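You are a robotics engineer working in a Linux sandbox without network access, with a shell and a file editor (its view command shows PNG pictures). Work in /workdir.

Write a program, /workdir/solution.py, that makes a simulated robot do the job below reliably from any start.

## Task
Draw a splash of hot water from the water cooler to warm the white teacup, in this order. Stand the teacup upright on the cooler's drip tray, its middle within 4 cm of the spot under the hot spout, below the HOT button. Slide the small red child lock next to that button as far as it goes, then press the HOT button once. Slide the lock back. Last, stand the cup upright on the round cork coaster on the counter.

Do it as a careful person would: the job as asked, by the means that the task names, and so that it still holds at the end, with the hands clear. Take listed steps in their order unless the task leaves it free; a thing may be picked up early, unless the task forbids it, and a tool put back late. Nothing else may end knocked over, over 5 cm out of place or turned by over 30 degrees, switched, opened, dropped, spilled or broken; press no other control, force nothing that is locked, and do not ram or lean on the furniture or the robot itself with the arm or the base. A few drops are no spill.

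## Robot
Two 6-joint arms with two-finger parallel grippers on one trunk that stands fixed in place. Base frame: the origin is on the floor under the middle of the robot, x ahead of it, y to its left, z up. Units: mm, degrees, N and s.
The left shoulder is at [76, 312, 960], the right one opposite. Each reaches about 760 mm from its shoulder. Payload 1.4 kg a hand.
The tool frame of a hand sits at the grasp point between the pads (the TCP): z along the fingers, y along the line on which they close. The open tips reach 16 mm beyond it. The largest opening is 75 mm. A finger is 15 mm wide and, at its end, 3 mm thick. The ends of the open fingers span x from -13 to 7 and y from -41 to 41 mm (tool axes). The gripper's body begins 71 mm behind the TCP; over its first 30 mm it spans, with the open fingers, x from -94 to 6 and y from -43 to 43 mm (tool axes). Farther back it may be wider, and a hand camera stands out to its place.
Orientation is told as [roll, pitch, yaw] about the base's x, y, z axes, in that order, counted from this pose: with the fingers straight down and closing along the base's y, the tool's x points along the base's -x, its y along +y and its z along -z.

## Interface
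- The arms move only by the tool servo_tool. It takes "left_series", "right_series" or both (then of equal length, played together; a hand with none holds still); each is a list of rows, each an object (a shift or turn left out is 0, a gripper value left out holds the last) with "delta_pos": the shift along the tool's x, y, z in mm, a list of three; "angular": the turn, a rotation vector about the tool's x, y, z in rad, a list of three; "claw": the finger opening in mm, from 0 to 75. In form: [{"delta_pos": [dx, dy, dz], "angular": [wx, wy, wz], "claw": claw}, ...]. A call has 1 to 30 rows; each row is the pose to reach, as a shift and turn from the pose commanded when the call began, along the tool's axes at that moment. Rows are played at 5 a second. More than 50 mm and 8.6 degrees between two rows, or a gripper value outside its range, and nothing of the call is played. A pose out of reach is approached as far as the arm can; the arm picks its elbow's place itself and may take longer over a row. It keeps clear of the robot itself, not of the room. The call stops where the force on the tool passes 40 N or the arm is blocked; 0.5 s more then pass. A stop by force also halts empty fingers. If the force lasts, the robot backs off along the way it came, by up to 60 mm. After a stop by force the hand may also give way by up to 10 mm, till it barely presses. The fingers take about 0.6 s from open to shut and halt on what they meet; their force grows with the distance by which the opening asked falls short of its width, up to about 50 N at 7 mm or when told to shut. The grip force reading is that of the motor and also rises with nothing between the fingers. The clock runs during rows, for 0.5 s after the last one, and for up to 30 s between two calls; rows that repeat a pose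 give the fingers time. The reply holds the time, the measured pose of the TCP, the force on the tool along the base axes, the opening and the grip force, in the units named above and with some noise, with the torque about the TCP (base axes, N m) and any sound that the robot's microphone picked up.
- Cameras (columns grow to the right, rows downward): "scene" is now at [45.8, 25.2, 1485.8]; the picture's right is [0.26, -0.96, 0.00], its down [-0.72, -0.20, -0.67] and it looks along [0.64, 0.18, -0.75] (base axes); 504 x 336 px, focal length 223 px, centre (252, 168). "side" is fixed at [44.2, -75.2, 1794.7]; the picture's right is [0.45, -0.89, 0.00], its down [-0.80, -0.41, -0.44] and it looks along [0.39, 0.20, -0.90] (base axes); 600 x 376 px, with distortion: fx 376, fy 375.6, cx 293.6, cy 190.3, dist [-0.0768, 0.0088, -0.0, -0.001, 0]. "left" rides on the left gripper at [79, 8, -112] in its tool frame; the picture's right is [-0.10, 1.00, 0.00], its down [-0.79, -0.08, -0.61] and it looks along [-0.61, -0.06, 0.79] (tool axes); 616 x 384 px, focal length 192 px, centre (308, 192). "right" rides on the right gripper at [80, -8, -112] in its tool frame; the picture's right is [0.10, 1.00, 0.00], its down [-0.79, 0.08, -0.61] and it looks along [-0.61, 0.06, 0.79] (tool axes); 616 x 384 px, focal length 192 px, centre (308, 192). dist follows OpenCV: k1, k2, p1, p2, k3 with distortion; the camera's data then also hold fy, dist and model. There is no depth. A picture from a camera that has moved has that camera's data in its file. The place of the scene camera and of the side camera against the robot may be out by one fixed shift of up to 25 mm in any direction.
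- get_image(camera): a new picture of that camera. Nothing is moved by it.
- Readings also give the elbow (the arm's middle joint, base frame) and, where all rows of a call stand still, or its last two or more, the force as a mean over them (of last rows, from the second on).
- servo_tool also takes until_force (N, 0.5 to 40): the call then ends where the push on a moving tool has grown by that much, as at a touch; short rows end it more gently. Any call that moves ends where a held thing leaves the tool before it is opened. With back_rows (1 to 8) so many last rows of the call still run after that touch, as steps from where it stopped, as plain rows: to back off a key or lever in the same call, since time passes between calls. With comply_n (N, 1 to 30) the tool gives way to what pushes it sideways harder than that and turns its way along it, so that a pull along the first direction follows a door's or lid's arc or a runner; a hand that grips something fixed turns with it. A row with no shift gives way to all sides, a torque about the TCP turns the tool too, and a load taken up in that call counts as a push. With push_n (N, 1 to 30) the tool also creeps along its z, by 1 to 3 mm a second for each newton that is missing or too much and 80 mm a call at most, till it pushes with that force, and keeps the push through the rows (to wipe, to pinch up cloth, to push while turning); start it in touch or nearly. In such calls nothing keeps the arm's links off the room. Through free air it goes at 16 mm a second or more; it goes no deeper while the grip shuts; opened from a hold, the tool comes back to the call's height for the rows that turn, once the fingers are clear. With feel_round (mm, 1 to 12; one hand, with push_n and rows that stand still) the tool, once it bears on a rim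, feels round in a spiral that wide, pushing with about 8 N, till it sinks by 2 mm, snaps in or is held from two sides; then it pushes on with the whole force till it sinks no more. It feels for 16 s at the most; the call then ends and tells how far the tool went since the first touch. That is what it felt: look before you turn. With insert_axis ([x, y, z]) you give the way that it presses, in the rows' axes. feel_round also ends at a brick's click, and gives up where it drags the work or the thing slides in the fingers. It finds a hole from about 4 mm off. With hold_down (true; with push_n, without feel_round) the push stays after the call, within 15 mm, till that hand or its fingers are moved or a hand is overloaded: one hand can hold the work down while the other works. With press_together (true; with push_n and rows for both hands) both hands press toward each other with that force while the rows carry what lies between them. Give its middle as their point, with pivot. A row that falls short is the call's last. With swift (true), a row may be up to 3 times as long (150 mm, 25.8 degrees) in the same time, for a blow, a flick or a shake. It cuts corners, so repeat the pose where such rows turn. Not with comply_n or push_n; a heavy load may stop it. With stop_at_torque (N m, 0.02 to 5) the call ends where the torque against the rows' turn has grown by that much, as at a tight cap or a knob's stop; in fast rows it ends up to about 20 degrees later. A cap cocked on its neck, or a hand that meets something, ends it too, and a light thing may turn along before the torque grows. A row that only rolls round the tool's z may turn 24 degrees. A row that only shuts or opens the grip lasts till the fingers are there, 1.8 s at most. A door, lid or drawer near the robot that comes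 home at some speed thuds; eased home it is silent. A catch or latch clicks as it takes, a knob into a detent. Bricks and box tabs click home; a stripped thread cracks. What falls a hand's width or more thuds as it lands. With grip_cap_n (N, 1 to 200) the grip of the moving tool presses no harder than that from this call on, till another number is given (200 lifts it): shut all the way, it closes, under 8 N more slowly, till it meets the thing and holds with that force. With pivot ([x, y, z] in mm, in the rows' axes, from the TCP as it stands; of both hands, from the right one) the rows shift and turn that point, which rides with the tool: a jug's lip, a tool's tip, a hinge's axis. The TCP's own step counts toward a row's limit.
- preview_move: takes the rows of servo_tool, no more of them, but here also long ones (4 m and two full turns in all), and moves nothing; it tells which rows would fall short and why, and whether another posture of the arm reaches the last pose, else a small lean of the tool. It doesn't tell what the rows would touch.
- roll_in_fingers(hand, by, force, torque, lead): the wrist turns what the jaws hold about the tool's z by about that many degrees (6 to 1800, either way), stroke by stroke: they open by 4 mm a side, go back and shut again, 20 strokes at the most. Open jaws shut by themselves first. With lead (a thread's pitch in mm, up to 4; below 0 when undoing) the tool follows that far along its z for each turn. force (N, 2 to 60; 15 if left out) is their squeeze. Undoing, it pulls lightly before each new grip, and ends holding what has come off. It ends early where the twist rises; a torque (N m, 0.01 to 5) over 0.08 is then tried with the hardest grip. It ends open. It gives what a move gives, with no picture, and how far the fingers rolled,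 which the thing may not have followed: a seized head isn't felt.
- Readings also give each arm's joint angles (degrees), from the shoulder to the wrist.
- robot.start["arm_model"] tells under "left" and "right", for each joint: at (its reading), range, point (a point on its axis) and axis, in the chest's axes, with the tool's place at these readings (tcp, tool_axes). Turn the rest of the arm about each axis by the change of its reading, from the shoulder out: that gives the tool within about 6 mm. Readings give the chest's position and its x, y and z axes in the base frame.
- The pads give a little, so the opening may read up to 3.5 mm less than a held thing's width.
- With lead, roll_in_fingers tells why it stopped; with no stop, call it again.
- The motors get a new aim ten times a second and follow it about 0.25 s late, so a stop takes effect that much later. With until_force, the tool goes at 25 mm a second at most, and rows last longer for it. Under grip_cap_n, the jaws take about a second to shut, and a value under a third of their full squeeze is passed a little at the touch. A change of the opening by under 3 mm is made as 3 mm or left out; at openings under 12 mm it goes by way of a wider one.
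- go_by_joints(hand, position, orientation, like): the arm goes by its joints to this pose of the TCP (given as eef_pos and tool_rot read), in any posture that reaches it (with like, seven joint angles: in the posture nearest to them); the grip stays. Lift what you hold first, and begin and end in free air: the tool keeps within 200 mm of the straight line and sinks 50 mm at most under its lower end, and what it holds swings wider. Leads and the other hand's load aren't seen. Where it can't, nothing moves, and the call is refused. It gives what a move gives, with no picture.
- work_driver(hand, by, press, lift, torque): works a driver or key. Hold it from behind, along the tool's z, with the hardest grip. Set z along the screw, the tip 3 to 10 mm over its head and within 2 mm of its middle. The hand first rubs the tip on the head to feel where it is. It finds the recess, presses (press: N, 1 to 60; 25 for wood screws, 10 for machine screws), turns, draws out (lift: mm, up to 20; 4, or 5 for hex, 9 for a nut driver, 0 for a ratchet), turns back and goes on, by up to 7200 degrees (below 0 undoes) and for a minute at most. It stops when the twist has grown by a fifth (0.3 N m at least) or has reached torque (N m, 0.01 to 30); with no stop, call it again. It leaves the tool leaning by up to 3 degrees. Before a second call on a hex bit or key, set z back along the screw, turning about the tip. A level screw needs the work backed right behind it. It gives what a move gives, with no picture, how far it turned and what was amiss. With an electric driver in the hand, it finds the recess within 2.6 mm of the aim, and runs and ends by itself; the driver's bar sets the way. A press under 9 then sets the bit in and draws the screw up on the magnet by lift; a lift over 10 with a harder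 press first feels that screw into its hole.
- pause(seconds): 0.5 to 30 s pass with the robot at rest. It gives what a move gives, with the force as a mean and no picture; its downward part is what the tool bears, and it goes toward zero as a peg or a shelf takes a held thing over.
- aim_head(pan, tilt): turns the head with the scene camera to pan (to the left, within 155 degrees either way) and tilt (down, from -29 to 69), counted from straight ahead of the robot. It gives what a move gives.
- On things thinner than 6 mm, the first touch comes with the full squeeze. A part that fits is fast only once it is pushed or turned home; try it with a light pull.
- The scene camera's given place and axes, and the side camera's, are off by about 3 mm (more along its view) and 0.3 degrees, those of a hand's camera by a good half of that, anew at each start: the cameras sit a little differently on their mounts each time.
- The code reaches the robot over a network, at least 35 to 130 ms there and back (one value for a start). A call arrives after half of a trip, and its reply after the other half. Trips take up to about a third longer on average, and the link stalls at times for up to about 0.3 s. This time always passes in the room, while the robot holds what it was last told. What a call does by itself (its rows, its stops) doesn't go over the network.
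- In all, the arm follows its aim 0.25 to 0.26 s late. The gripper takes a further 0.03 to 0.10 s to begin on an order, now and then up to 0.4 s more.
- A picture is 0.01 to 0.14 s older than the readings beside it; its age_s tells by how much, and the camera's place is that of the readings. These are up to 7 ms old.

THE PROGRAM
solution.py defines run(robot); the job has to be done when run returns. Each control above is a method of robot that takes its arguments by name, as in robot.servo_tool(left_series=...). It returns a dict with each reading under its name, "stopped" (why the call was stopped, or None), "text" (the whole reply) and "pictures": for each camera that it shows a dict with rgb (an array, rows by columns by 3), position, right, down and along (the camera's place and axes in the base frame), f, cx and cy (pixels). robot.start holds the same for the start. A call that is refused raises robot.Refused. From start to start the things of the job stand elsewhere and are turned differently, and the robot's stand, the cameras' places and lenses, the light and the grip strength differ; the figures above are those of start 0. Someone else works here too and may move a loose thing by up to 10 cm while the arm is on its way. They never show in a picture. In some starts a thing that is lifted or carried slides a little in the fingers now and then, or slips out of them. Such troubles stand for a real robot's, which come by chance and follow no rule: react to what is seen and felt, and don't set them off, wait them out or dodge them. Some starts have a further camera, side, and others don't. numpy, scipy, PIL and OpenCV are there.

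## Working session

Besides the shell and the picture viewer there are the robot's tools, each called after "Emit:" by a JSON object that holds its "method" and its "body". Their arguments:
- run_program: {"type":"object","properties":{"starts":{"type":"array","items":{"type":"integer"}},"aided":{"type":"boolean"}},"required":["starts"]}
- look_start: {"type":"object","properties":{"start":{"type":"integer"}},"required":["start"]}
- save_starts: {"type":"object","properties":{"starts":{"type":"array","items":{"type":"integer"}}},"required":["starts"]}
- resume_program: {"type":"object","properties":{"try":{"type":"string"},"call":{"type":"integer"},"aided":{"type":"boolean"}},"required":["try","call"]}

Start 0 reads:
clock: 0.0
left_eef_pos: [236.5, 462.5, 1034.4]
left_tool_rot: [0.4, 0.1, 0.2]
left_contact_force: [-0.4, -1.2, -0.8]
left_moment: [-0.02, 0.01, 0.02]
left_opening: 75.0
left_grip_force: 0.0
left_joint angles: [-36.2, 1.4, 0.0, 90.8, 87.7, 90.4, -35.9]
left_elbow: [81.0, 315.1, 1224.2]
right_eef_pos: [397.5, -301.3, 884.5]
right_tool_rot: [0.1, -0.1, 0.0]
right_contact_force: [0.3, 0.3, -0.4]
right_moment: [-0.02, -0.01, 0.03]
right_opening: 75.0
right_grip_force: 0.1
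right_joint angles: [-0.2, 26.7, 0.0, 93.4, 59.8, 89.9, -0.3]
right_elbow: [199.2, -301.1, 1196.1]
chest position: [-0.1, 0.0, 960.1]
chest axes: [[1.0, 0.0, 0.0], [0.0, 1.0, 0.0], [0.0, 0.0, 1.0]]
head pan, tilt: [15.3, 48.3]
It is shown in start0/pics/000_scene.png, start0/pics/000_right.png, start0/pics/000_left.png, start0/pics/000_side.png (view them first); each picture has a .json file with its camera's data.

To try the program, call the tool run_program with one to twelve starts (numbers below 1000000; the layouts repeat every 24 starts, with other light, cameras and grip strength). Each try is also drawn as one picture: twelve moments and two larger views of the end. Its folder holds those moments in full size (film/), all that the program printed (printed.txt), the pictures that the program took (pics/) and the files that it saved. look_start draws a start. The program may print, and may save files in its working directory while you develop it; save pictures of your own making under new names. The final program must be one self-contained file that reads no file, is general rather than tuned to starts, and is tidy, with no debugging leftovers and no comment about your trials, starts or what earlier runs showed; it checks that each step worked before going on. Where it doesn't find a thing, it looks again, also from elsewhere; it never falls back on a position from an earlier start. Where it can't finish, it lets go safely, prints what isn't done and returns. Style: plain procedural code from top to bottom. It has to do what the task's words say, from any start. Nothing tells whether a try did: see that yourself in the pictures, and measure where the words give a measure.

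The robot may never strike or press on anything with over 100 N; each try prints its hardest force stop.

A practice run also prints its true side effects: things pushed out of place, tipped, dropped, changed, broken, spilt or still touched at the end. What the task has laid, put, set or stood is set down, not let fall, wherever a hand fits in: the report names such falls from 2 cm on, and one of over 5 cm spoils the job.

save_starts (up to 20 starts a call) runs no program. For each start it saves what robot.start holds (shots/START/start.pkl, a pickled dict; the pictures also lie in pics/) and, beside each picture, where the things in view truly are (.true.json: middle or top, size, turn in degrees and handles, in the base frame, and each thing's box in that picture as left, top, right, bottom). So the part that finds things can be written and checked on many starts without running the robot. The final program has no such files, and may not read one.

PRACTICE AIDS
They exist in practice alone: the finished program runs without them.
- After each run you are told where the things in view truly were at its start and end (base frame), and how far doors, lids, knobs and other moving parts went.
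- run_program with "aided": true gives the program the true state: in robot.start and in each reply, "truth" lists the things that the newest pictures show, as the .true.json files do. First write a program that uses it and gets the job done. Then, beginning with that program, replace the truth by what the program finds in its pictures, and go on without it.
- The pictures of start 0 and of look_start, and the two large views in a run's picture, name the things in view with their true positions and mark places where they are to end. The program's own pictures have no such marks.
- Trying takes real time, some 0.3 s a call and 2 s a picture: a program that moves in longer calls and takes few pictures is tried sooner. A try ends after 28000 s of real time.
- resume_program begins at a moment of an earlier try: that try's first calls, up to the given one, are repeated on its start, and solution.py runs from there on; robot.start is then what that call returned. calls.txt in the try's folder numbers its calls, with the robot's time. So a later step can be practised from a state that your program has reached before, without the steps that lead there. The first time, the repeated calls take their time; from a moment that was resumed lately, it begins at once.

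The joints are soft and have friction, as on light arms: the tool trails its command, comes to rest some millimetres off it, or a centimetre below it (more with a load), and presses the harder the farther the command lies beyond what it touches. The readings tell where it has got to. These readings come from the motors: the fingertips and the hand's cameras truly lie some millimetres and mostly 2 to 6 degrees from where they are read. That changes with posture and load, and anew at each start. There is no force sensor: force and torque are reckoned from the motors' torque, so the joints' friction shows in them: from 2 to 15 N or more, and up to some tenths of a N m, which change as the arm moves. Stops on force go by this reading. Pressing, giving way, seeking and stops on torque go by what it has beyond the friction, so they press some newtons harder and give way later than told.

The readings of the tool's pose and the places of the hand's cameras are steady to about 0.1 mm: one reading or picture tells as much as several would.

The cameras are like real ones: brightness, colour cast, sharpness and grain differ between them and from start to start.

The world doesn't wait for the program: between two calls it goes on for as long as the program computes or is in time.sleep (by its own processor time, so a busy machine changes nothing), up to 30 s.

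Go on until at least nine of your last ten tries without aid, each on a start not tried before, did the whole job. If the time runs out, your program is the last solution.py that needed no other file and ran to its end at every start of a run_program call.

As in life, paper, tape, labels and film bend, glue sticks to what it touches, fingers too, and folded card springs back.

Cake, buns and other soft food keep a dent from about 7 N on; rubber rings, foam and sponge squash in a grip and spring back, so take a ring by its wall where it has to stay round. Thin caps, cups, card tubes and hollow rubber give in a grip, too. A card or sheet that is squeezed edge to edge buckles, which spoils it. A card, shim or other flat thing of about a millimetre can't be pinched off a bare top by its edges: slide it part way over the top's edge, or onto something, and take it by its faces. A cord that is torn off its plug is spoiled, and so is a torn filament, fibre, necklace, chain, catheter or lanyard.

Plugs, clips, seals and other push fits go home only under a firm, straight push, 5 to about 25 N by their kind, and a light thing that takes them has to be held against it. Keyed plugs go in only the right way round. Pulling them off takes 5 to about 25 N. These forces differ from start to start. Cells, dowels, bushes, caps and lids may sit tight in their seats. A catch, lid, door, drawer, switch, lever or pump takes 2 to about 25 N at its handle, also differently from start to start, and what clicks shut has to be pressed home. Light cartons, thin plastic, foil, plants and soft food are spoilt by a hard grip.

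```bash
cd /workdir; ls -laR . | head -50; for f in start0/pics/*.json; do echo $f; cat $f; echo; done; nproc; python3 -c "import cv2, scipy, numpy, sys; print(cv2.__version__, scipy.__version__, numpy.__version__, sys.version)"
```

```text
.:
total 16
drwxr-xr-x  4 agent agent 4096 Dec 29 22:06 .
drwxr-xr-x 22 root  root  4096 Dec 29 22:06 ..
drwxr-xr-x  2 agent agent 4096 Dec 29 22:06 pics
drwxr-xr-x  3 agent agent 4096 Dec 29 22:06 start0

./pics:
total 8
drwxr-xr-x 2 agent agent 4096 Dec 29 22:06 .
drwxr-xr-x 4 agent agent 4096 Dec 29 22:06 ..

./start0:
total 12
drwxr-xr-x 3 agent agent 4096 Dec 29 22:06 .
drwxr-xr-x 4 agent agent 4096 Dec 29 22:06 ..
drwxr-xr-x 2 agent agent 4096 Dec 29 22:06 pics

./start0/pics:
total 1500
drwxr-xr-x 2 agent agent   4096 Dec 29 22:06 .
drwxr-xr-x 3 agent agent   4096 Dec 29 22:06 ..
-rw-r--r-- 1 agent agent    197 Jan  1  1970 000_left.json
-rw-r--r-- 1 agent agent 413674 Jan  1  1970 000_left.png
-rw-r--r-- 1 agent agent    195 Jan  1  1970 000_right.json
-rw-r--r-- 1 agent agent 359868 Jan  1  1970 000_right.png
-rw-r--r-- 1 agent agent    194 Jan  1  1970 000_scene.json
-rw-r--r-- 1 agent agent 325419 Jan  1  1970 000_scene.png
-rw-r--r-- 1 agent agent    271 Jan  1  1970 000_side.json
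-rw-r--r-- 1 agent agent 406241 Jan  1  1970 000_side.png
start0/pics/000_left.json
{"position": [158.0, 469.5, 1146.8], "right": [0.0933, 0.9956, 0.0077], "down": [0.7899, -0.0787, 0.6083], "along": [0.6061, -0.0507, -0.7937], "f": 192.5, "cx": 308.0, "cy": 192.0, "age_s": 0.046}
start0/pics/000_right.json
{"position": [317.8, -309.2, 996.5], "right": [-0.0981, 0.9952, 0.0016], "down": [0.7865, 0.0766, 0.6127], "along": [0.6097, 0.0613, -0.7902], "f": 192.5, "cx": 308.0, "cy": 192.0, "age_s": 0.04}
start0/pics/000_scene.json
{"position": [45.8, 25.2, 1485.8], "right": [0.2647, -0.9643, 0.0], "down": [-0.7197, -0.1975, -0.6655], "along": [0.6418, 0.1762, -0.7464], "f": 222.9, "cx": 252.0, "cy": 168.0, "age_s": 0.024}
start0/pics/000_side.json
{"position": [44.2, -75.2, 1794.7], "right": [0.4543, -0.8908, 0.0], "down": [-0.8012, -0.4086, -0.4372], "along": [0.3894, 0.1986, -0.8994], "f": 376.0, "cx": 293.6, "cy": 190.3, "fy": 375.6, "dist": [-0.0768, 0.0088, -0.0, -0.001, 0], "model": "radial", "age_s": 0.042}
2
4.12.0 1.16.1 2.3.5 3.13.15 (main, Aug  5 2026, 12:25:43) [GCC 15.3.0]
```

View /workdir/start0/pics/000_scene.png

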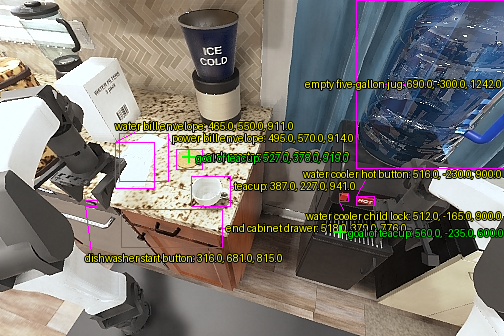

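View /workdir/start0/pics/000_side.png

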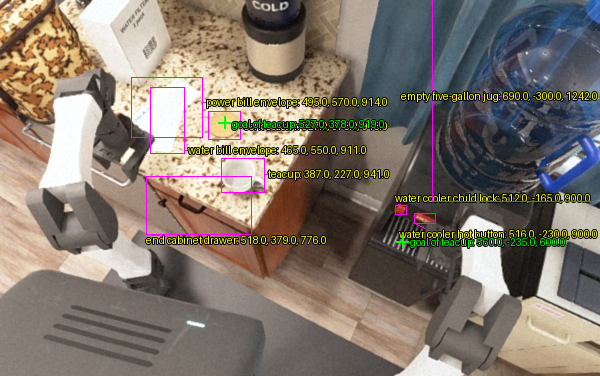

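View /workdir/start0/pics/000_left.png

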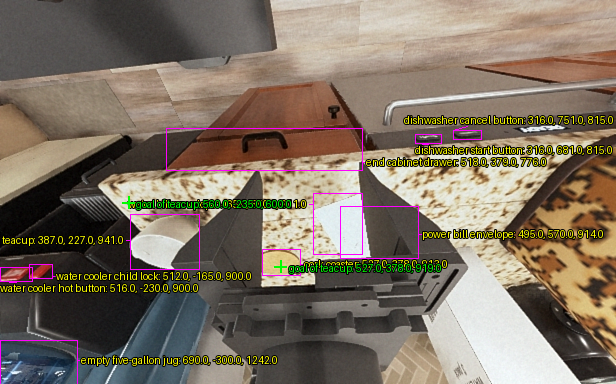

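View /workdir/start0/pics/000_right.png

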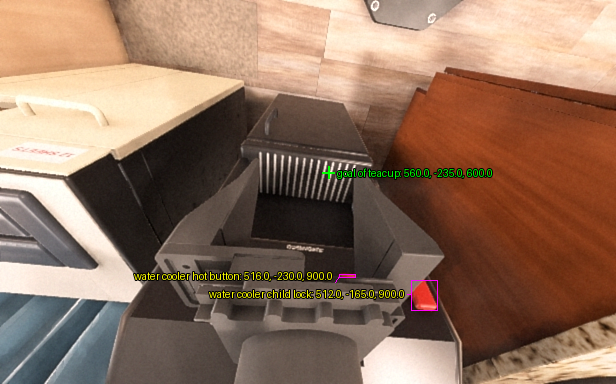

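Emit:
{"method": "save_starts", "body": {"starts": [0,1,2,3,4,5,6,7,8,9,10,11]}}

```text
shots/0: start.pkl, pics/000_scene.true.json, pics/000_right.true.json, pics/000_left.true.json, pics/000_side.true.json
shots/1: start.pkl, pics/000_scene.true.json, pics/000_right.true.json, pics/000_left.true.json, pics/000_side.true.json
shots/2: start.pkl, pics/000_scene.true.json, pics/000_right.true.json, pics/000_left.true.json, pics/000_side.true.json
shots/3: start.pkl, pics/000_scene.true.json, pics/000_right.true.json, pics/000_left.true.json, pics/000_side.true.json
shots/4: start.pkl, pics/000_scene.true.json, pics/000_right.true.json, pics/000_left.true.json, pics/000_side.true.json
shots/5: start.pkl, pics/000_scene.true.json, pics/000_right.true.json, pics/000_left.true.json, pics/000_side.true.json
shots/6: start.pkl, pics/000_scene.true.json, pics/000_right.true.json, pics/000_left.true.json, pics/000_side.true.json
shots/7: start.pkl, pics/000_scene.true.json, pics/000_right.true.json, pics/000_left.true.json, pics/000_side.true.json
shots/8: start.pkl, pics/000_scene.true.json, pics/000_right.true.json, pics/000_left.true.json, pics/000_side.true.json
shots/9: start.pkl, pics/000_scene.true.json, pics/000_right.true.json, pics/000_left.true.json, pics/000_side.true.json
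shots/10: start.pkl, pics/000_scene.true.json, pics/000_right.true.json, pics/000_left.true.json, pics/000_side.true.json
shots/11: start.pkl, pics/000_scene.true.json, pics/000_right.true.json, pics/000_left.true.json, pics/000_side.true.json
```

Emit:
{"method": "look_start", "body": {"start": 1}}

```text
clock: 0.0
left_eef_pos: [237.7, 463.5, 1035.2]
left_tool_rot: [0.8, -0.3, 0.3]
left_contact_force: [-0.6, 0.3, -0.2]
left_moment: [0.02, -0.02, -0.02]
left_opening: 74.9
left_grip_force: 0.1
left_joint angles: [-36.2, 1.2, 0.0, 90.7, 87.4, 90.5, -35.9]
left_elbow: [81.0, 314.8, 1224.0]
right_eef_pos: [397.6, -297.2, 884.5]
right_tool_rot: [0.3, -0.2, 0.5]
right_contact_force: [-0.7, -0.4, -0.5]
right_moment: [-0.01, 0.01, -0.04]
right_opening: 74.9
right_grip_force: 0.1
right_joint angles: [0.3, 26.8, 0.0, 93.3, 59.8, 89.7, -0.2]
right_elbow: [199.1, -299.2, 1196.0]
chest position: [-0.1, 0.1, 960.1]
chest axes: [[1.0, 0.0, 0.0], [0.0, 1.0, 0.0], [0.0, 0.0, 1.0]]
head pan, tilt: [14.9, 47.4]
pictures: runs/002_start1/pics/000_scene.png, runs/002_start1/pics/000_right.png, runs/002_start1/pics/000_left.png, runs/002_start1/pics/000_side.png
```

```bash
cd /workdir; python3 -c "
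import pickle
d=pickle.load(open('shots/0/start.pkl','rb'))
for k,v in d.items():
    if k=='pictures':
        for c,p in v.items(): print(c,{a:(b if a!='rgb' else b.shape) for a,b in p.items()})
    else: print(k,repr(v))
"; cat shots/0/pics/000_scene.true.json; echo; cat shots/0/pics/000_right.true.json; ls shots/0/pics
```

```text
stopped None
text 'clock: 0.0\nleft_eef_pos: [236.5, 462.5, 1034.4]\nleft_tool_rot: [0.4, 0.1, 0.2]\nleft_contact_force: [-0.4, -1.2, -0.8]\nleft_moment: [-0.02, 0.01, 0.02]\nleft_opening: 75.0\nleft_grip_force: 0.0\nleft_joint angles: [-36.2, 1.4, 0.0, 90.8, 87.7, 90.4, -35.9]\nleft_elbow: [81.0, 315.1, 1224.2]\nright_eef_pos: [397.5, -301.3, 884.5]\nright_tool_rot: [0.1, -0.1, 0.0]\nright_contact_force: [0.3, 0.3, -0.4]\nright_moment: [-0.02, -0.01, 0.03]\nright_opening: 75.0\nright_grip_force: 0.1\nright_joint angles: [-0.2, 26.7, 0.0, 93.4, 59.8, 89.9, -0.3]\nright_elbow: [199.2, -301.1, 1196.1]\nchest position: [-0.1, 0.0, 960.1]\nchest axes: [[1.0, 0.0, 0.0], [0.0, 1.0, 0.0], [0.0, 0.0, 1.0]]\nhead pan, tilt: [15.3, 48.3]'
clock 0.0
left_eef_pos [236.5, 462.5, 1034.4]
left_tool_rot [0.4, 0.1, 0.2]
left_contact_force [-0.4, -1.2, -0.8]
left_moment [-0.02, 0.01, 0.02]
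left_opening 75.0
left_grip_force 0.0
left_joint angles [-36.2, 1.4, 0.0, 90.8, 87.7, 90.4, -35.9]
left_elbow [81.0, 315.1, 1224.2]
right_eef_pos [397.5, -301.3, 884.5]
right_tool_rot [0.1, -0.1, 0.0]
right_contact_force [0.3, 0.3, -0.4]
right_moment [-0.02, -0.01, 0.03]
right_opening 75.0
right_grip_force 0.1
right_joint angles [-0.2, 26.7, 0.0, 93.4, 59.8, 89.9, -0.3]
right_elbow [199.2, -301.1, 1196.1]
chest position [-0.1, 0.0, 960.1]
chest axes [[1.0, 0.0, 0.0], [0.0, 1.0, 0.0], [0.0, 0.0, 1.0]]
head pan, tilt [15.3, 48.3]
scene {'position': array([  45.8,   25.2, 1485.8]), 'right': array([ 0.2647, -0.9643,  0.    ]), 'down': array([-0.7197, -0.1975, -0.6655]), 'along': array([ 0.6418,  0.1762, -0.7464]), 'f': 222.9, 'cx': 252.0, 'cy': 168.0, 'age_s': 0.024, 'rgb': (336, 504, 3)}
right {'position': array([ 317.8, -309.2,  996.5]), 'right': array([-0.0981,  0.9952,  0.0016]), 'down': array([0.7865, 0.0766, 0.6127]), 'along': array([ 0.6097,  0.0613, -0.7902]), 'f': 192.5, 'cx': 308.0, 'cy': 192.0, 'age_s': 0.04, 'rgb': (384, 616, 3)}
left {'position': array([ 158. ,  469.5, 1146.8]), 'right': array([0.0933, 0.9956, 0.0077]), 'down': array([ 0.7899, -0.0787,  0.6083]), 'along': array([ 0.6061, -0.0507, -0.7937]), 'f': 192.5, 'cx': 308.0, 'cy': 192.0, 'age_s': 0.046, 'rgb': (384, 616, 3)}
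side {'position': array([  44.2,  -75.2, 1794.7]), 'right': array([ 0.4543, -0.8908,  0.    ]), 'down': array([-0.8012, -0.4086, -0.4372]), 'along': array([ 0.3894,  0.1986, -0.8994]), 'f': 376.0, 'cx': 293.6, 'cy': 190.3, 'fy': 375.6, 'dist': array([-0.0768,  0.0088, -0.    , -0.001 ,  0.    ]), 'model': 'radial', 'age_s': 0.042, 'rgb': (376, 600, 3)}
arm_model {'left': {'at': [-36.16, 1.36, 0.0, 90.79, 87.7, 90.44, -35.94], 'range': [[-148.0, 173.0], [-88.0, 118.0], [0.0, 0.0], [2.0, 175.0], [-88.0, 88.0], [2.0, 178.0], [-118.0, 118.0]], 'point': [[60.0, 300.0, -40.9], [76.2, 311.8, 0.0], [76.2, 311.8, 0.0], [81.2, 315.5, 263.9], [280.7, 461.3, 314.7], [312.7, 484.7, 240.8], [280.7, 461.7, 205.4]], 'axis': [[0.0, 0.0, -1.0], [-0.5901, 0.8073, 0.0], [0.0, 0.0, 0.0], [-0.5901, 0.8073, 0.0], [-0.5901, 0.8073, 0.0], [0.8073, 0.5901, 0.0026], [0.0024, -0.0077, 1.0]], 'slides': [False, False, False, False, False, False, False], 'tcp': [236.4, 462.5, 74.5], 'tool_axes': [[-1.0, -0.004, 0.0023], [-0.004, 1.0, 0.0077], [-0.0024, 0.0077, -1.0]]}, 'right': {'at': [-0.23, 26.72, 0.0, 93.36, 59.77, 89.92, -0.26], 'range': [[-148.0, 173.0], [-88.0, 118.0], [0.0, 0.0], [2.0, 175.0], [-88.0, 88.0], [2.0, 178.0], [-118.0, 118.0]], 'point': [[60.0, -300.0, -40.9], [80.0, -300.1, 0.0], [80.0, -300.1, 0.0], [198.7, -300.5, 235.8], [440.8, -301.5, 164.9], [480.5, -301.7, 91.0], [441.0, -301.5, 55.6]], 'axis': [[0.0, 0.0, 1.0], [0.004, 1.0, 0.0], [0.0, 0.0, 0.0], [0.004, 1.0, 0.0], [0.004, 1.0, 0.0], [-1.0, 0.004, -0.0025], [0.0025, 0.0014, -1.0]], 'slides': [False, False, False, False, False, False, False], 'tcp': [397.4, -301.3, -75.5], 'tool_axes': [[-1.0, -0.0005, -0.0025], [-0.0005, 1.0, 0.0014], [0.0025, 0.0014, -1.0]]}}
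{"time_s": 0.0, "things": [{"name": "teacup", "centre": [387.0, 227.0, 941.0], "size": [112.0, 86.0, 62.0], "yaw": -80.0, "tilt": 0, "foot_top_z": [910.0, 972.0], "handles": [[397.0, 176.0, 950.0]], "box": [191, 176, 230, 206]}, {"name": "tray under the hot spout", "top": [585.0, -230.0, 600.0], "size": [90.0, 90.0], "yaw": -90.0}, {"name": "water cooler child lock", "centre": [512.0, -165.0, 900.0], "handles": [[508.0, -165.0, 900.0]], "moves": "slides", "axis": [0.0, 0.0, 1.0], "now": -0.0, "shut_open": [0.0, 22.0], "box": [339, 193, 348, 201]}, {"name": "water cooler hot button", "centre": [516.0, -230.0, 900.0], "handles": [[513.0, -230.0, 900.0]], "moves": "slides", "axis": [1.0, 0.0, 0.0], "now": -0.0, "shut_open": [0.0, 3.0], "box": [356, 196, 374, 205]}, {"name": "cork coaster", "centre": [527.0, 378.0, 913.0], "size": [92.0, 92.0, 6.0], "yaw": 36.0, "tilt": 0, "foot_top_z": [910.0, 916.0], "box": [176, 149, 202, 169]}, {"name": "water bill envelope", "centre": [465.0, 550.0, 911.0], "size": [220.0, 105.0, 2.0], "yaw": 20.0, "tilt": 0, "foot_top_z": [910.0, 912.0], "box": [115, 142, 154, 188]}, {"name": "power bill envelope", "centre": [495.0, 570.0, 914.0], "size": [220.0, 105.0, 2.0], "yaw": -10.0, "tilt": 0, "foot_top_z": [912.0, 915.0], "box": [119, 133, 168, 181]}, {"name": "dishwasher start button", "centre": [316.0, 681.0, 815.0], "handles": [[313.0, 681.0, 815.0]], "moves": "slides", "axis": [1.0, 0.0, 0.0], "now": -0.0, "shut_open": [0.0, 3.0], "box": [85, 200, 97, 206]}, {"name": "dishwasher cancel button", "centre": [316.0, 751.0, 815.0], "handles": [[313.0, 751.0, 815.0]], "moves": "slides", "axis": [1.0, 0.0, 0.0], "now": -0.0, "shut_open": [0.0, 3.0]}, {"name": "end cabinet drawer", "centre": [518.0, 379.0, 776.0], "handles": [[291.0, 379.0, 792.0]],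 "moves": "slides", "axis": [-1.0, 0.0, 0.0], "now": 0.0, "shut_open": [0.0, 420.0], "box": [121, 209, 222, 247]}, {"name": "empty five-gallon jug", "centre": [690.0, -300.0, 1242.0], "size": [273.0, 257.0, 485.0], "yaw": 0.0, "tilt": 0, "foot_top_z": [1000.0, 1485.0], "handles": [[568.0, -408.0, 1205.0], [569.0, -408.0, 1205.0]], "box": [356, 0, 504, 168]}]}
{"time_s": 0.0, "things": [{"name": "teacup", "centre": [387.0, 227.0, 941.0], "size": [112.0, 86.0, 62.0], "yaw": -80.0, "tilt": 0, "foot_top_z": [910.0, 972.0], "handles": [[397.0, 176.0, 950.0]]}, {"name": "tray under the hot spout", "top": [585.0, -230.0, 600.0], "size": [90.0, 90.0], "yaw": -90.0}, {"name": "water cooler child lock", "centre": [512.0, -165.0, 900.0], "handles": [[508.0, -165.0, 900.0]], "moves": "slides", "axis": [0.0, 0.0, 1.0], "now": -0.0, "shut_open": [0.0, 22.0], "box": [411, 280, 437, 310]}, {"name": "water cooler hot button", "centre": [516.0, -230.0, 900.0], "handles": [[513.0, -230.0, 900.0]], "moves": "slides", "axis": [1.0, 0.0, 0.0], "now": -0.0, "shut_open": [0.0, 3.0], "box": [339, 274, 355, 277]}, {"name": "cork coaster", "centre": [527.0, 378.0, 913.0], "size": [92.0, 92.0, 6.0], "yaw": 36.0, "tilt": 0, "foot_top_z": [910.0, 916.0]}, {"name": "water bill envelope", "centre": [465.0, 550.0, 911.0], "size": [220.0, 105.0, 2.0], "yaw": 20.0, "tilt": 0, "foot_top_z": [910.0, 912.0]}, {"name": "power bill envelope", "centre": [495.0, 570.0, 914.0], "size": [220.0, 105.0, 2.0], "yaw": -10.0, "tilt": 0, "foot_top_z": [912.0, 915.0]}, {"name": "dishwasher start button", "centre": [316.0, 681.0, 815.0], "handles": [[313.0, 681.0, 815.0]], "moves": "slides", "axis": [1.0, 0.0, 0.0], "now": -0.0, "shut_open": [0.0, 3.0]}, {"name": "dishwasher cancel button", "centre": [316.0, 751.0, 815.0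], "handles": [[313.0, 751.0, 815.0]], "moves": "slides", "axis": [1.0, 0.0, 0.0], "now": -0.0, "shut_open": [0.0, 3.0]}, {"name": "end cabinet drawer", "centre": [518.0, 379.0, 776.0], "handles": [[291.0, 379.0, 792.0]], "moves": "slides", "axis": [-1.0, 0.0, 0.0], "now": 0.0, "shut_open": [0.0, 420.0]}, {"name": "empty five-gallon jug", "centre": [690.0, -300.0, 1242.0], "size": [273.0, 257.0, 485.0], "yaw": 0.0, "tilt": 0, "foot_top_z": [1000.0, 1485.0], "handles": [[568.0, -408.0, 1205.0], [569.0, -408.0, 1205.0]]}]}000_left.json
000_left.png
000_left.true.json
000_right.json
000_right.png
000_right.true.json
000_scene.json
000_scene.png
000_scene.true.json
000_side.json
000_side.png
000_side.true.json
```

Emit:
{"method": "save_starts", "body": {"starts": [12,13,14,15,16,17,18,19,20,21,22,23]}}

```text
shots/12: start.pkl, pics/000_scene.true.json, pics/000_right.true.json, pics/000_left.true.json, pics/000_side.true.json
shots/13: start.pkl, pics/000_scene.true.json, pics/000_right.true.json, pics/000_left.true.json, pics/000_side.true.json
shots/14: start.pkl, pics/000_scene.true.json, pics/000_right.true.json, pics/000_left.true.json, pics/000_side.true.json
shots/15: start.pkl, pics/000_scene.true.json, pics/000_right.true.json, pics/000_left.true.json, pics/000_side.true.json
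shots/16: start.pkl, pics/000_scene.true.json, pics/000_right.true.json, pics/000_left.true.json, pics/000_side.true.json
shots/17: start.pkl, pics/000_scene.true.json, pics/000_right.true.json, pics/000_left.true.json, pics/000_side.true.json
shots/18: start.pkl, pics/000_scene.true.json, pics/000_right.true.json, pics/000_left.true.json, pics/000_side.true.json
shots/19: start.pkl, pics/000_scene.true.json, pics/000_right.true.json, pics/000_left.true.json, pics/000_side.true.json
shots/20: start.pkl, pics/000_scene.true.json, pics/000_right.true.json, pics/000_left.true.json, pics/000_side.true.json
shots/21: start.pkl, pics/000_scene.true.json, pics/000_right.true.json, pics/000_left.true.json, pics/000_side.true.json
shots/22: start.pkl, pics/000_scene.true.json, pics/000_right.true.json, pics/000_left.true.json, pics/000_side.true.json
shots/23: start.pkl, pics/000_scene.true.json, pics/000_right.true.json, pics/000_left.true.json, pics/000_side.true.json
```

```bash
cd /workdir; cat > summ.py <<'E'
import pickle,json,numpy as np
for s in range(24):
    d=pickle.load(open(f'shots/{s}/start.pkl','rb'))
    t={x['name']:x for x in json.load(open(f'shots/{s}/pics/000_scene.true.json'))['things']}
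    print(s,list(d['pictures']),'head',d['head pan, tilt'],'L',d['left_eef_pos'],'R',d['right_eef_pos'],'chest',d['chest position'])
    c=t['teacup'];print('   cup',c['centre'],c['size'],c['yaw'],c['handles'],'coaster',t['cork coaster']['centre'],t['cork coaster']['size'])
    print('   tray',t['tray under the hot spout']['top'],t['tray under the hot spout']['yaw'],'lock',t['water cooler child lock']['centre'],t['water cooler child lock']['axis'],t['water cooler child lock']['shut_open'],'hot',t['water cooler hot button']['centre'],t['water cooler hot button']['axis'], len(t))
    p=d['pictures']['scene'];print('   scene',p['position'],p['f'],p['rgb'].shape, d['pictures']['left']['f'], d['pictures']['left']['rgb'].shape)
E
python3 summ.py
```

```text
0 ['scene', 'right', 'left', 'side'] head [15.3, 48.3] L [236.5, 462.5, 1034.4] R [397.5, -301.3, 884.5] chest [-0.1, 0.0, 960.1]
   cup [387.0, 227.0, 941.0] [112.0, 86.0, 62.0] -80.0 [[397.0, 176.0, 950.0]] coaster [527.0, 378.0, 913.0] [92.0, 92.0, 6.0]
   tray [585.0, -230.0, 600.0] -90.0 lock [512.0, -165.0, 900.0] [0.0, 0.0, 1.0] [0.0, 22.0] hot [516.0, -230.0, 900.0] [1.0, 0.0, 0.0] 11
   scene [  45.8   25.2 1485.8] 222.9 (336, 504, 3) 192.5 (384, 616, 3)
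1 ['scene', 'right', 'left', 'side'] head [14.9, 47.4] L [237.7, 463.5, 1035.2] R [397.6, -297.2, 884.5] chest [-0.1, 0.1, 960.1]
   cup [379.0, 300.0, 941.0] [112.0, 86.0, 62.0] 178.0 [[327.0, 302.0, 950.0]] coaster [469.0, 456.0, 913.0] [92.0, 92.0, 6.0]
   tray [585.0, -180.0, 600.0] -90.0 lock [512.0, -115.0, 900.0] [0.0, 0.0, 1.0] [0.0, 22.0] hot [516.0, -180.0, 900.0] [1.0, 0.0, 0.0] 12
   scene [  47.    24.7 1487.2] 243.1 (336, 504, 3) 192.5 (384, 616, 3)
2 ['scene', 'right', 'left', 'side'] head [16.2, 52.5] L [236.8, 463.2, 1034.6] R [397.7, -302.6, 884.5] chest [-0.0, -0.0, 960.2]
   cup [490.0, 311.0, 941.0] [112.0, 86.0, 62.0] 170.0 [[439.0, 320.0, 950.0]] coaster [366.0, 494.0, 913.0] [92.0, 92.0, 6.0]
   tray [585.0, -180.0, 600.0] -90.0 lock [512.0, -115.0, 900.0] [0.0, 0.0, 1.0] [0.0, 22.0] hot [516.0, -180.0, 900.0] [1.0, 0.0, 0.0] 12
   scene [  40.3   25.1 1478.9] 236.5 (336, 504, 3) 192.5 (384, 616, 3)
3 ['scene', 'right', 'left', 'side'] head [11.6, 54.6] L [238.1, 461.0, 1034.1] R [393.7, -302.0, 884.4] chest [-0.1, 0.0, 960.1]
   cup [564.0, 272.0, 941.0] [112.0, 86.0, 62.0] 6.0 [[616.0, 278.0, 950.0]] coaster [455.0, 441.0, 913.0] [92.0, 92.0, 6.0]
   tray [585.0, -180.0, 600.0] -90.0 lock [512.0, -115.0, 900.0] [0.0, 0.0, 1.0] [0.0, 22.0] hot [516.0, -180.0, 900.0] [1.0, 0.0, 0.0] 12
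   scene [  39.3   17.5 1475.7] 240.4 (336, 504, 3) 192.5 (384, 616, 3)
4 ['scene', 'right', 'left', 'side'] head [5.8, 45.9] L [236.9, 463.0, 1034.2] R [397.6, -302.9, 884.2] chest [0.1, -0.0, 959.8]
   cup [361.0, 267.0, 941.0] [112.0, 86.0, 62.0] 94.0 [[358.0, 319.0, 950.0]] coaster [576.0, 243.0, 913.0] [92.0, 92.0, 6.0]
   tray [585.0, -230.0, 600.0] -90.0 lock [512.0, -165.0, 900.0] [0.0, 0.0, 1.0] [0.0, 22.0] hot [516.0, -230.0, 900.0] [1.0, 0.0, 0.0] 11
   scene [  51.4    9.8 1489.8] 198.6 (336, 504, 3) 192.5 (384, 616, 3)
5 ['scene', 'right', 'left', 'side'] head [0.6, 55.5] L [235.9, 458.8, 1034.8] R [396.9, -297.9, 884.4] chest [0.1, 0.0, 960.1]
   cup [478.0, 262.0, 941.0] [112.0, 86.0, 62.0] -150.0 [[432.0, 236.0, 950.0]] coaster [490.0, 432.0, 913.0] [92.0, 92.0, 6.0]
   tray [585.0, -180.0, 600.0] -90.0 lock [512.0, -115.0, 900.0] [0.0, 0.0, 1.0] [0.0, 22.0] hot [516.0, -180.0, 900.0] [1.0, 0.0, 0.0] 12
   scene [3.9800e+01 1.0000e+00 1.4744e+03] 188.1 (336, 504, 3) 192.5 (384, 616, 3)
6 ['scene', 'right', 'left', 'side'] head [19.3, 60.5] L [235.5, 458.9, 1034.8] R [397.8, -302.3, 884.6] chest [0.2, -0.0, 960.0]
   cup [429.0, 207.0, 941.0] [112.0, 86.0, 62.0] -81.0 [[437.0, 155.0, 950.0]] coaster [420.0, 417.0, 913.0] [92.0, 92.0, 6.0]
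   tray [585.0, -230.0, 600.0] -90.0 lock [512.0, -165.0, 900.0] [0.0, 0.0, 1.0] [0.0, 22.0] hot [516.0, -230.0, 900.0] [1.0, 0.0, 0.0] 11
   scene [  27.9   25.8 1467.1] 204.9 (336, 504, 3) 192.5 (384, 616, 3)
7 ['scene', 'right', 'left', 'side'] head [22.0, 64.6] L [237.5, 462.6, 1034.1] R [397.7, -297.8, 884.2] chest [0.1, 0.0, 959.7]
   cup [389.0, 271.0, 941.0] [112.0, 86.0, 62.0] 85.0 [[394.0, 323.0, 950.0]] coaster [406.0, 453.0, 913.0] [92.0, 92.0, 6.0]
   tray [585.0, -180.0, 600.0] -90.0 lock [512.0, -115.0, 900.0] [0.0, 0.0, 1.0] [0.0, 22.0] hot [516.0, -180.0, 900.0] [1.0, 0.0, 0.0] 12
   scene [  20.6   26.9 1461.8] 195.7 (336, 504, 3) 192.5 (384, 616, 3)
8 ['scene', 'right', 'left', 'side'] head [10.1, 52.1] L [239.6, 462.8, 1034.7] R [395.7, -301.0, 884.6] chest [0.1, 0.1, 960.0]
   cup [369.0, 308.0, 941.0] [112.0, 86.0, 62.0] -73.0 [[384.0, 258.0, 950.0]] coaster [577.0, 420.0, 913.0] [92.0, 92.0, 6.0]
   tray [585.0, -180.0, 600.0] -90.0 lock [512.0, -115.0, 900.0] [0.0, 0.0, 1.0] [0.0, 22.0] hot [516.0, -180.0, 900.0] [1.0, 0.0, 0.0] 12
   scene [  42.9   15.9 1479.5] 198.5 (336, 504, 3) 192.5 (384, 616, 3)
9 ['scene', 'right', 'left', 'side'] head [7.6, 59.7] L [237.8, 461.1, 1033.2] R [396.3, -301.0, 884.1] chest [0.0, 0.2, 960.0]
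   cup [355.0, 280.0, 941.0] [112.0, 86.0, 62.0] 73.0 [[370.0, 330.0, 950.0]] coaster [527.0, 354.0, 913.0] [92.0, 92.0, 6.0]
   tray [585.0, -180.0, 600.0] -90.0 lock [512.0, -115.0, 900.0] [0.0, 0.0, 1.0] [0.0, 22.0] hot [516.0, -180.0, 900.0] [1.0, 0.0, 0.0] 12
   scene [  33.    10.5 1468.4] 189.5 (336, 504, 3) 192.5 (384, 616, 3)
10 ['scene', 'right', 'left', 'side'] head [13.3, 59.9] L [236.2, 463.0, 1034.4] R [397.4, -301.0, 884.7] chest [-0.1, 0.1, 960.1]
   cup [522.0, 270.0, 941.0] [112.0, 86.0, 62.0] 12.0 [[573.0, 281.0, 950.0]] coaster [398.0, 471.0, 913.0] [92.0, 92.0, 6.0]
   tray [585.0, -180.0, 600.0] -90.0 lock [512.0, -115.0, 900.0] [0.0, 0.0, 1.0] [0.0, 22.0] hot [516.0, -180.0, 900.0] [1.0, 0.0, 0.0] 12
   scene [  31.3   18.2 1468.1] 190.2 (336, 504, 3) 192.5 (384, 616, 3)
11 ['scene', 'right', 'left', 'side'] head [16.5, 62.1] L [236.4, 463.1, 1034.5] R [397.9, -299.7, 885.4] chest [-0.1, -0.0, 960.1]
   cup [417.0, 390.0, 941.0] [112.0, 86.0, 62.0] 13.0 [[468.0, 401.0, 950.0]] coaster [598.0, 512.0, 913.0] [92.0, 92.0, 6.0]
   tray [585.0, -180.0, 600.0] -90.0 lock [512.0, -115.0, 900.0] [0.0, 0.0, 1.0] [0.0, 22.0] hot [516.0, -180.0, 900.0] [1.0, 0.0, 0.0] 12
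   scene [  26.8   21.6 1465.1] 188.6 (336, 504, 3) 192.5 (384, 616, 3)
12 ['scene', 'right', 'left', 'side'] head [6.6, 46.3] L [236.5, 463.8, 1034.9] R [398.5, -301.3, 884.2] chest [-0.1, -0.1, 960.0]
   cup [344.0, 284.0, 941.0] [112.0, 86.0, 62.0] 177.0 [[292.0, 286.0, 950.0]] coaster [501.0, 319.0, 913.0] [92.0, 92.0, 6.0]
   tray [585.0, -180.0, 600.0] -90.0 lock [512.0, -115.0, 900.0] [0.0, 0.0, 1.0] [0.0, 22.0] hot [516.0, -180.0, 900.0] [1.0, 0.0, 0.0] 12
   scene [  50.8   11.2 1489.1] 206.9 (336, 504, 3) 192.5 (384, 616, 3)
13 ['scene', 'right', 'left', 'side'] head [23.4, 56.7] L [237.2, 462.3, 1034.1] R [397.2, -301.3, 884.6] chest [-0.0, -0.0, 960.0]
   cup [559.0, 310.0, 941.0] [112.0, 86.0, 62.0] 109.0 [[542.0, 360.0, 950.0]] coaster [427.0, 439.0, 913.0] [92.0, 92.0, 6.0]
   tray [585.0, -180.0, 600.0] -90.0 lock [512.0, -115.0, 900.0] [0.0, 0.0, 1.0] [0.0, 22.0] hot [516.0, -180.0, 900.0] [1.0, 0.0, 0.0] 12
   scene [  31.1   33.4 1472.6] 191.8 (336, 504, 3) 192.5 (384, 616, 3)
14 ['scene', 'right', 'left', 'side'] head [23.6, 57.8] L [242.3, 464.8, 1033.8] R [397.9, -301.5, 884.5] chest [0.0, -0.1, 960.0]
   cup [385.0, 236.0, 941.0] [112.0, 86.0, 62.0] 8.0 [[437.0, 243.0, 950.0]] coaster [491.0, 395.0, 913.0] [92.0, 92.0, 6.0]
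   tray [585.0, -180.0, 600.0] -90.0 lock [512.0, -115.0, 900.0] [0.0, 0.0, 1.0] [0.0, 22.0] hot [516.0, -180.0, 900.0] [1.0, 0.0, 0.0] 12
   scene [  29.6   33.1 1471. ] 190.4 (336, 504, 3) 192.5 (384, 616, 3)
15 ['scene', 'right', 'left', 'side'] head [11.7, 45.5] L [237.8, 460.4, 1033.4] R [397.8, -299.8, 885.6] chest [0.0, -0.0, 959.9]
   cup [521.0, 282.0, 941.0] [112.0, 86.0, 62.0] 10.0 [[573.0, 291.0, 950.0]] coaster [470.0, 513.0, 913.0] [92.0, 92.0, 6.0]
   tray [585.0, -180.0, 600.0] -90.0 lock [512.0, -115.0, 900.0] [0.0, 0.0, 1.0] [0.0, 22.0] hot [516.0, -180.0, 900.0] [1.0, 0.0, 0.0] 12
   scene [  50.4   20.  1490.5] 202.3 (336, 504, 3) 192.5 (384, 616, 3)
16 ['scene', 'right', 'left', 'side'] head [2.8, 54.5] L [236.7, 462.8, 1034.5] R [308.2, -302.5, 1033.2] chest [-0.1, 0.0, 960.0]
   cup [335.0, 280.0, 941.0] [112.0, 86.0, 62.0] -1.0 [[387.0, 279.0, 950.0]] coaster [541.0, 450.0, 913.0] [92.0, 92.0, 6.0]
   tray [585.0, -180.0, 600.0] -90.0 lock [512.0, -115.0, 900.0] [0.0, 0.0, 1.0] [0.0, 22.0] hot [516.0, -180.0, 900.0] [1.0, 0.0, 0.0] 12
   scene [  41.1    4.2 1476. ] 207.5 (336, 504, 3) 192.5 (384, 616, 3)
17 ['scene', 'right', 'left', 'side'] head [2.4, 47.3] L [238.0, 464.6, 1035.4] R [396.6, -299.4, 884.4] chest [0.0, -0.1, 959.7]
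   cup [495.0, 205.0, 941.0] [112.0, 86.0, 62.0] 102.0 [[484.0, 256.0, 950.0]] coaster [492.0, 342.0, 913.0] [92.0, 92.0, 6.0]
   tray [585.0, -230.0, 600.0] -90.0 lock [512.0, -165.0, 900.0] [0.0, 0.0, 1.0] [0.0, 22.0] hot [516.0, -230.0, 900.0] [1.0, 0.0, 0.0] 12
   scene [  50.4    4.1 1487.5] 214.5 (336, 504, 3) 192.5 (384, 616, 3)
18 ['scene', 'right', 'left', 'side'] head [3.3, 56.6] L [236.7, 463.0, 1034.8] R [398.2, -297.7, 884.2] chest [-0.1, 0.1, 959.9]
   cup [556.0, 256.0, 941.0] [112.0, 86.0, 62.0] 176.0 [[504.0, 260.0, 950.0]] coaster [535.0, 425.0, 913.0] [92.0, 92.0, 6.0]
   tray [585.0, -180.0, 600.0] -90.0 lock [512.0, -115.0, 900.0] [0.0, 0.0, 1.0] [0.0, 22.0] hot [516.0, -180.0, 900.0] [1.0, 0.0, 0.0] 12
   scene [  38.1    4.9 1472.8] 201.9 (336, 504, 3) 192.5 (384, 616, 3)
19 ['scene', 'right', 'left', 'side'] head [14.2, 54.2] L [237.9, 461.5, 1034.0] R [394.1, -302.5, 884.5] chest [0.1, -0.1, 960.1]
   cup [501.0, 245.0, 941.0] [112.0, 86.0, 62.0] -14.0 [[551.0, 232.0, 950.0]] coaster [425.0, 420.0, 913.0] [92.0, 92.0, 6.0]
   tray [585.0, -180.0, 600.0] -90.0 lock [512.0, -115.0, 900.0] [0.0, 0.0, 1.0] [0.0, 22.0] hot [516.0, -180.0, 900.0] [1.0, 0.0, 0.0] 12
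   scene [  38.8   21.4 1476.4] 259.9 (336, 504, 3) 192.5 (384, 616, 3)
20 ['scene', 'right', 'left', 'side'] head [-31.5, 53.7] L [397.7, 302.5, 885.1] R [160.9, -536.1, 883.1] chest [0.0, -0.1, 960.1]
   cup [436.0, -293.0, 941.0] [112.0, 86.0, 62.0] 118.0 [[411.0, -246.0, 950.0]] coaster [600.0, -142.0, 913.0] [92.0, 92.0, 6.0]
   tray [286.0, -753.0, 600.0] -135.0 lock [281.0, -656.0, 900.0] [0.0, 0.0, 1.0] [0.0, 22.0] hot [238.0, -704.0, 900.0] [0.71, -0.71, 0.0] 8
   scene [  29.2  -46.1 1477.1] 223.8 (336, 504, 3) 192.5 (384, 616, 3)
21 ['scene', 'right', 'left', 'side'] head [2.9, 53.0] L [238.6, 461.6, 1034.1] R [396.0, -301.4, 884.0] chest [-0.0, -0.0, 960.2]
   cup [486.0, 236.0, 941.0] [112.0, 86.0, 62.0] 177.0 [[434.0, 238.0, 950.0]] coaster [540.0, 413.0, 913.0] [92.0, 92.0, 6.0]
   tray [585.0, -180.0, 600.0] -90.0 lock [512.0, -115.0, 900.0] [0.0, 0.0, 1.0] [0.0, 22.0] hot [516.0, -180.0, 900.0] [1.0, 0.0, 0.0] 12
   scene [  43.     4.6 1478.2] 241.5 (336, 504, 3) 192.5 (384, 616, 3)
22 ['scene', 'right', 'left', 'side'] head [21.1, 47.7] L [237.1, 463.3, 1034.5] R [398.4, -300.7, 884.2] chest [0.1, -0.0, 959.8]
   cup [493.0, 265.0, 941.0] [112.0, 86.0, 62.0] -70.0 [[511.0, 215.0, 950.0]] coaster [530.0, 447.0, 913.0] [92.0, 92.0, 6.0]
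   tray [585.0, -180.0, 600.0] -90.0 lock [512.0, -115.0, 900.0] [0.0, 0.0, 1.0] [0.0, 22.0] hot [516.0, -180.0, 900.0] [1.0, 0.0, 0.0] 12
   scene [  43.5   34.4 1486.8] 192.5 (336, 504, 3) 192.5 (384, 616, 3)
23 ['scene', 'right', 'left', 'side'] head [12.0, 51.1] L [237.7, 461.2, 1033.6] R [396.2, -301.8, 884.2] chest [-0.0, -0.1, 960.1]
   cup [472.0, 257.0, 941.0] [112.0, 86.0, 62.0] -107.0 [[457.0, 206.0, 950.0]] coaster [559.0, 411.0, 913.0] [92.0, 92.0, 6.0]
   tray [585.0, -180.0, 600.0] -90.0 lock [512.0, -115.0, 900.0] [0.0, 0.0, 1.0] [0.0, 22.0] hot [516.0, -180.0, 900.0] [1.0, 0.0, 0.0] 12
   scene [  43.7   19.1 1481.2] 248.1 (336, 504, 3) 192.5 (384, 616, 3)
```

```bash
cd /workdir; mkdir -p view; python3 -c "
import pickle,numpy as np,cv2
for k in range(2):
    ims=[]
    for s in range(12*k,12*k+12):
        d=pickle.load(open(f'shots/{s}/start.pkl','rb'))
        im=cv2.resize(d['pictures']['scene']['rgb'],(504,336)).copy()
        cv2.putText(im,str(s),(5,25),0,0.8,(255,255,0),2)
        ims.append(im)
    m=np.vstack([np.hstack(ims[i*3:i*3+3]) for i in range(4)])
    cv2.imwrite(f'view/m{k}.png',m[:,:,::-1])
d=pickle.load(open(f'shots/0/start.pkl','rb'))
cv2.imwrite('view/s0.png',cv2.resize(d['pictures']['scene']['rgb'],None,fx=3,fy=3,interpolation=cv2.INTER_CUBIC)[:,:,::-1])
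"
```

```text
(no output)
```

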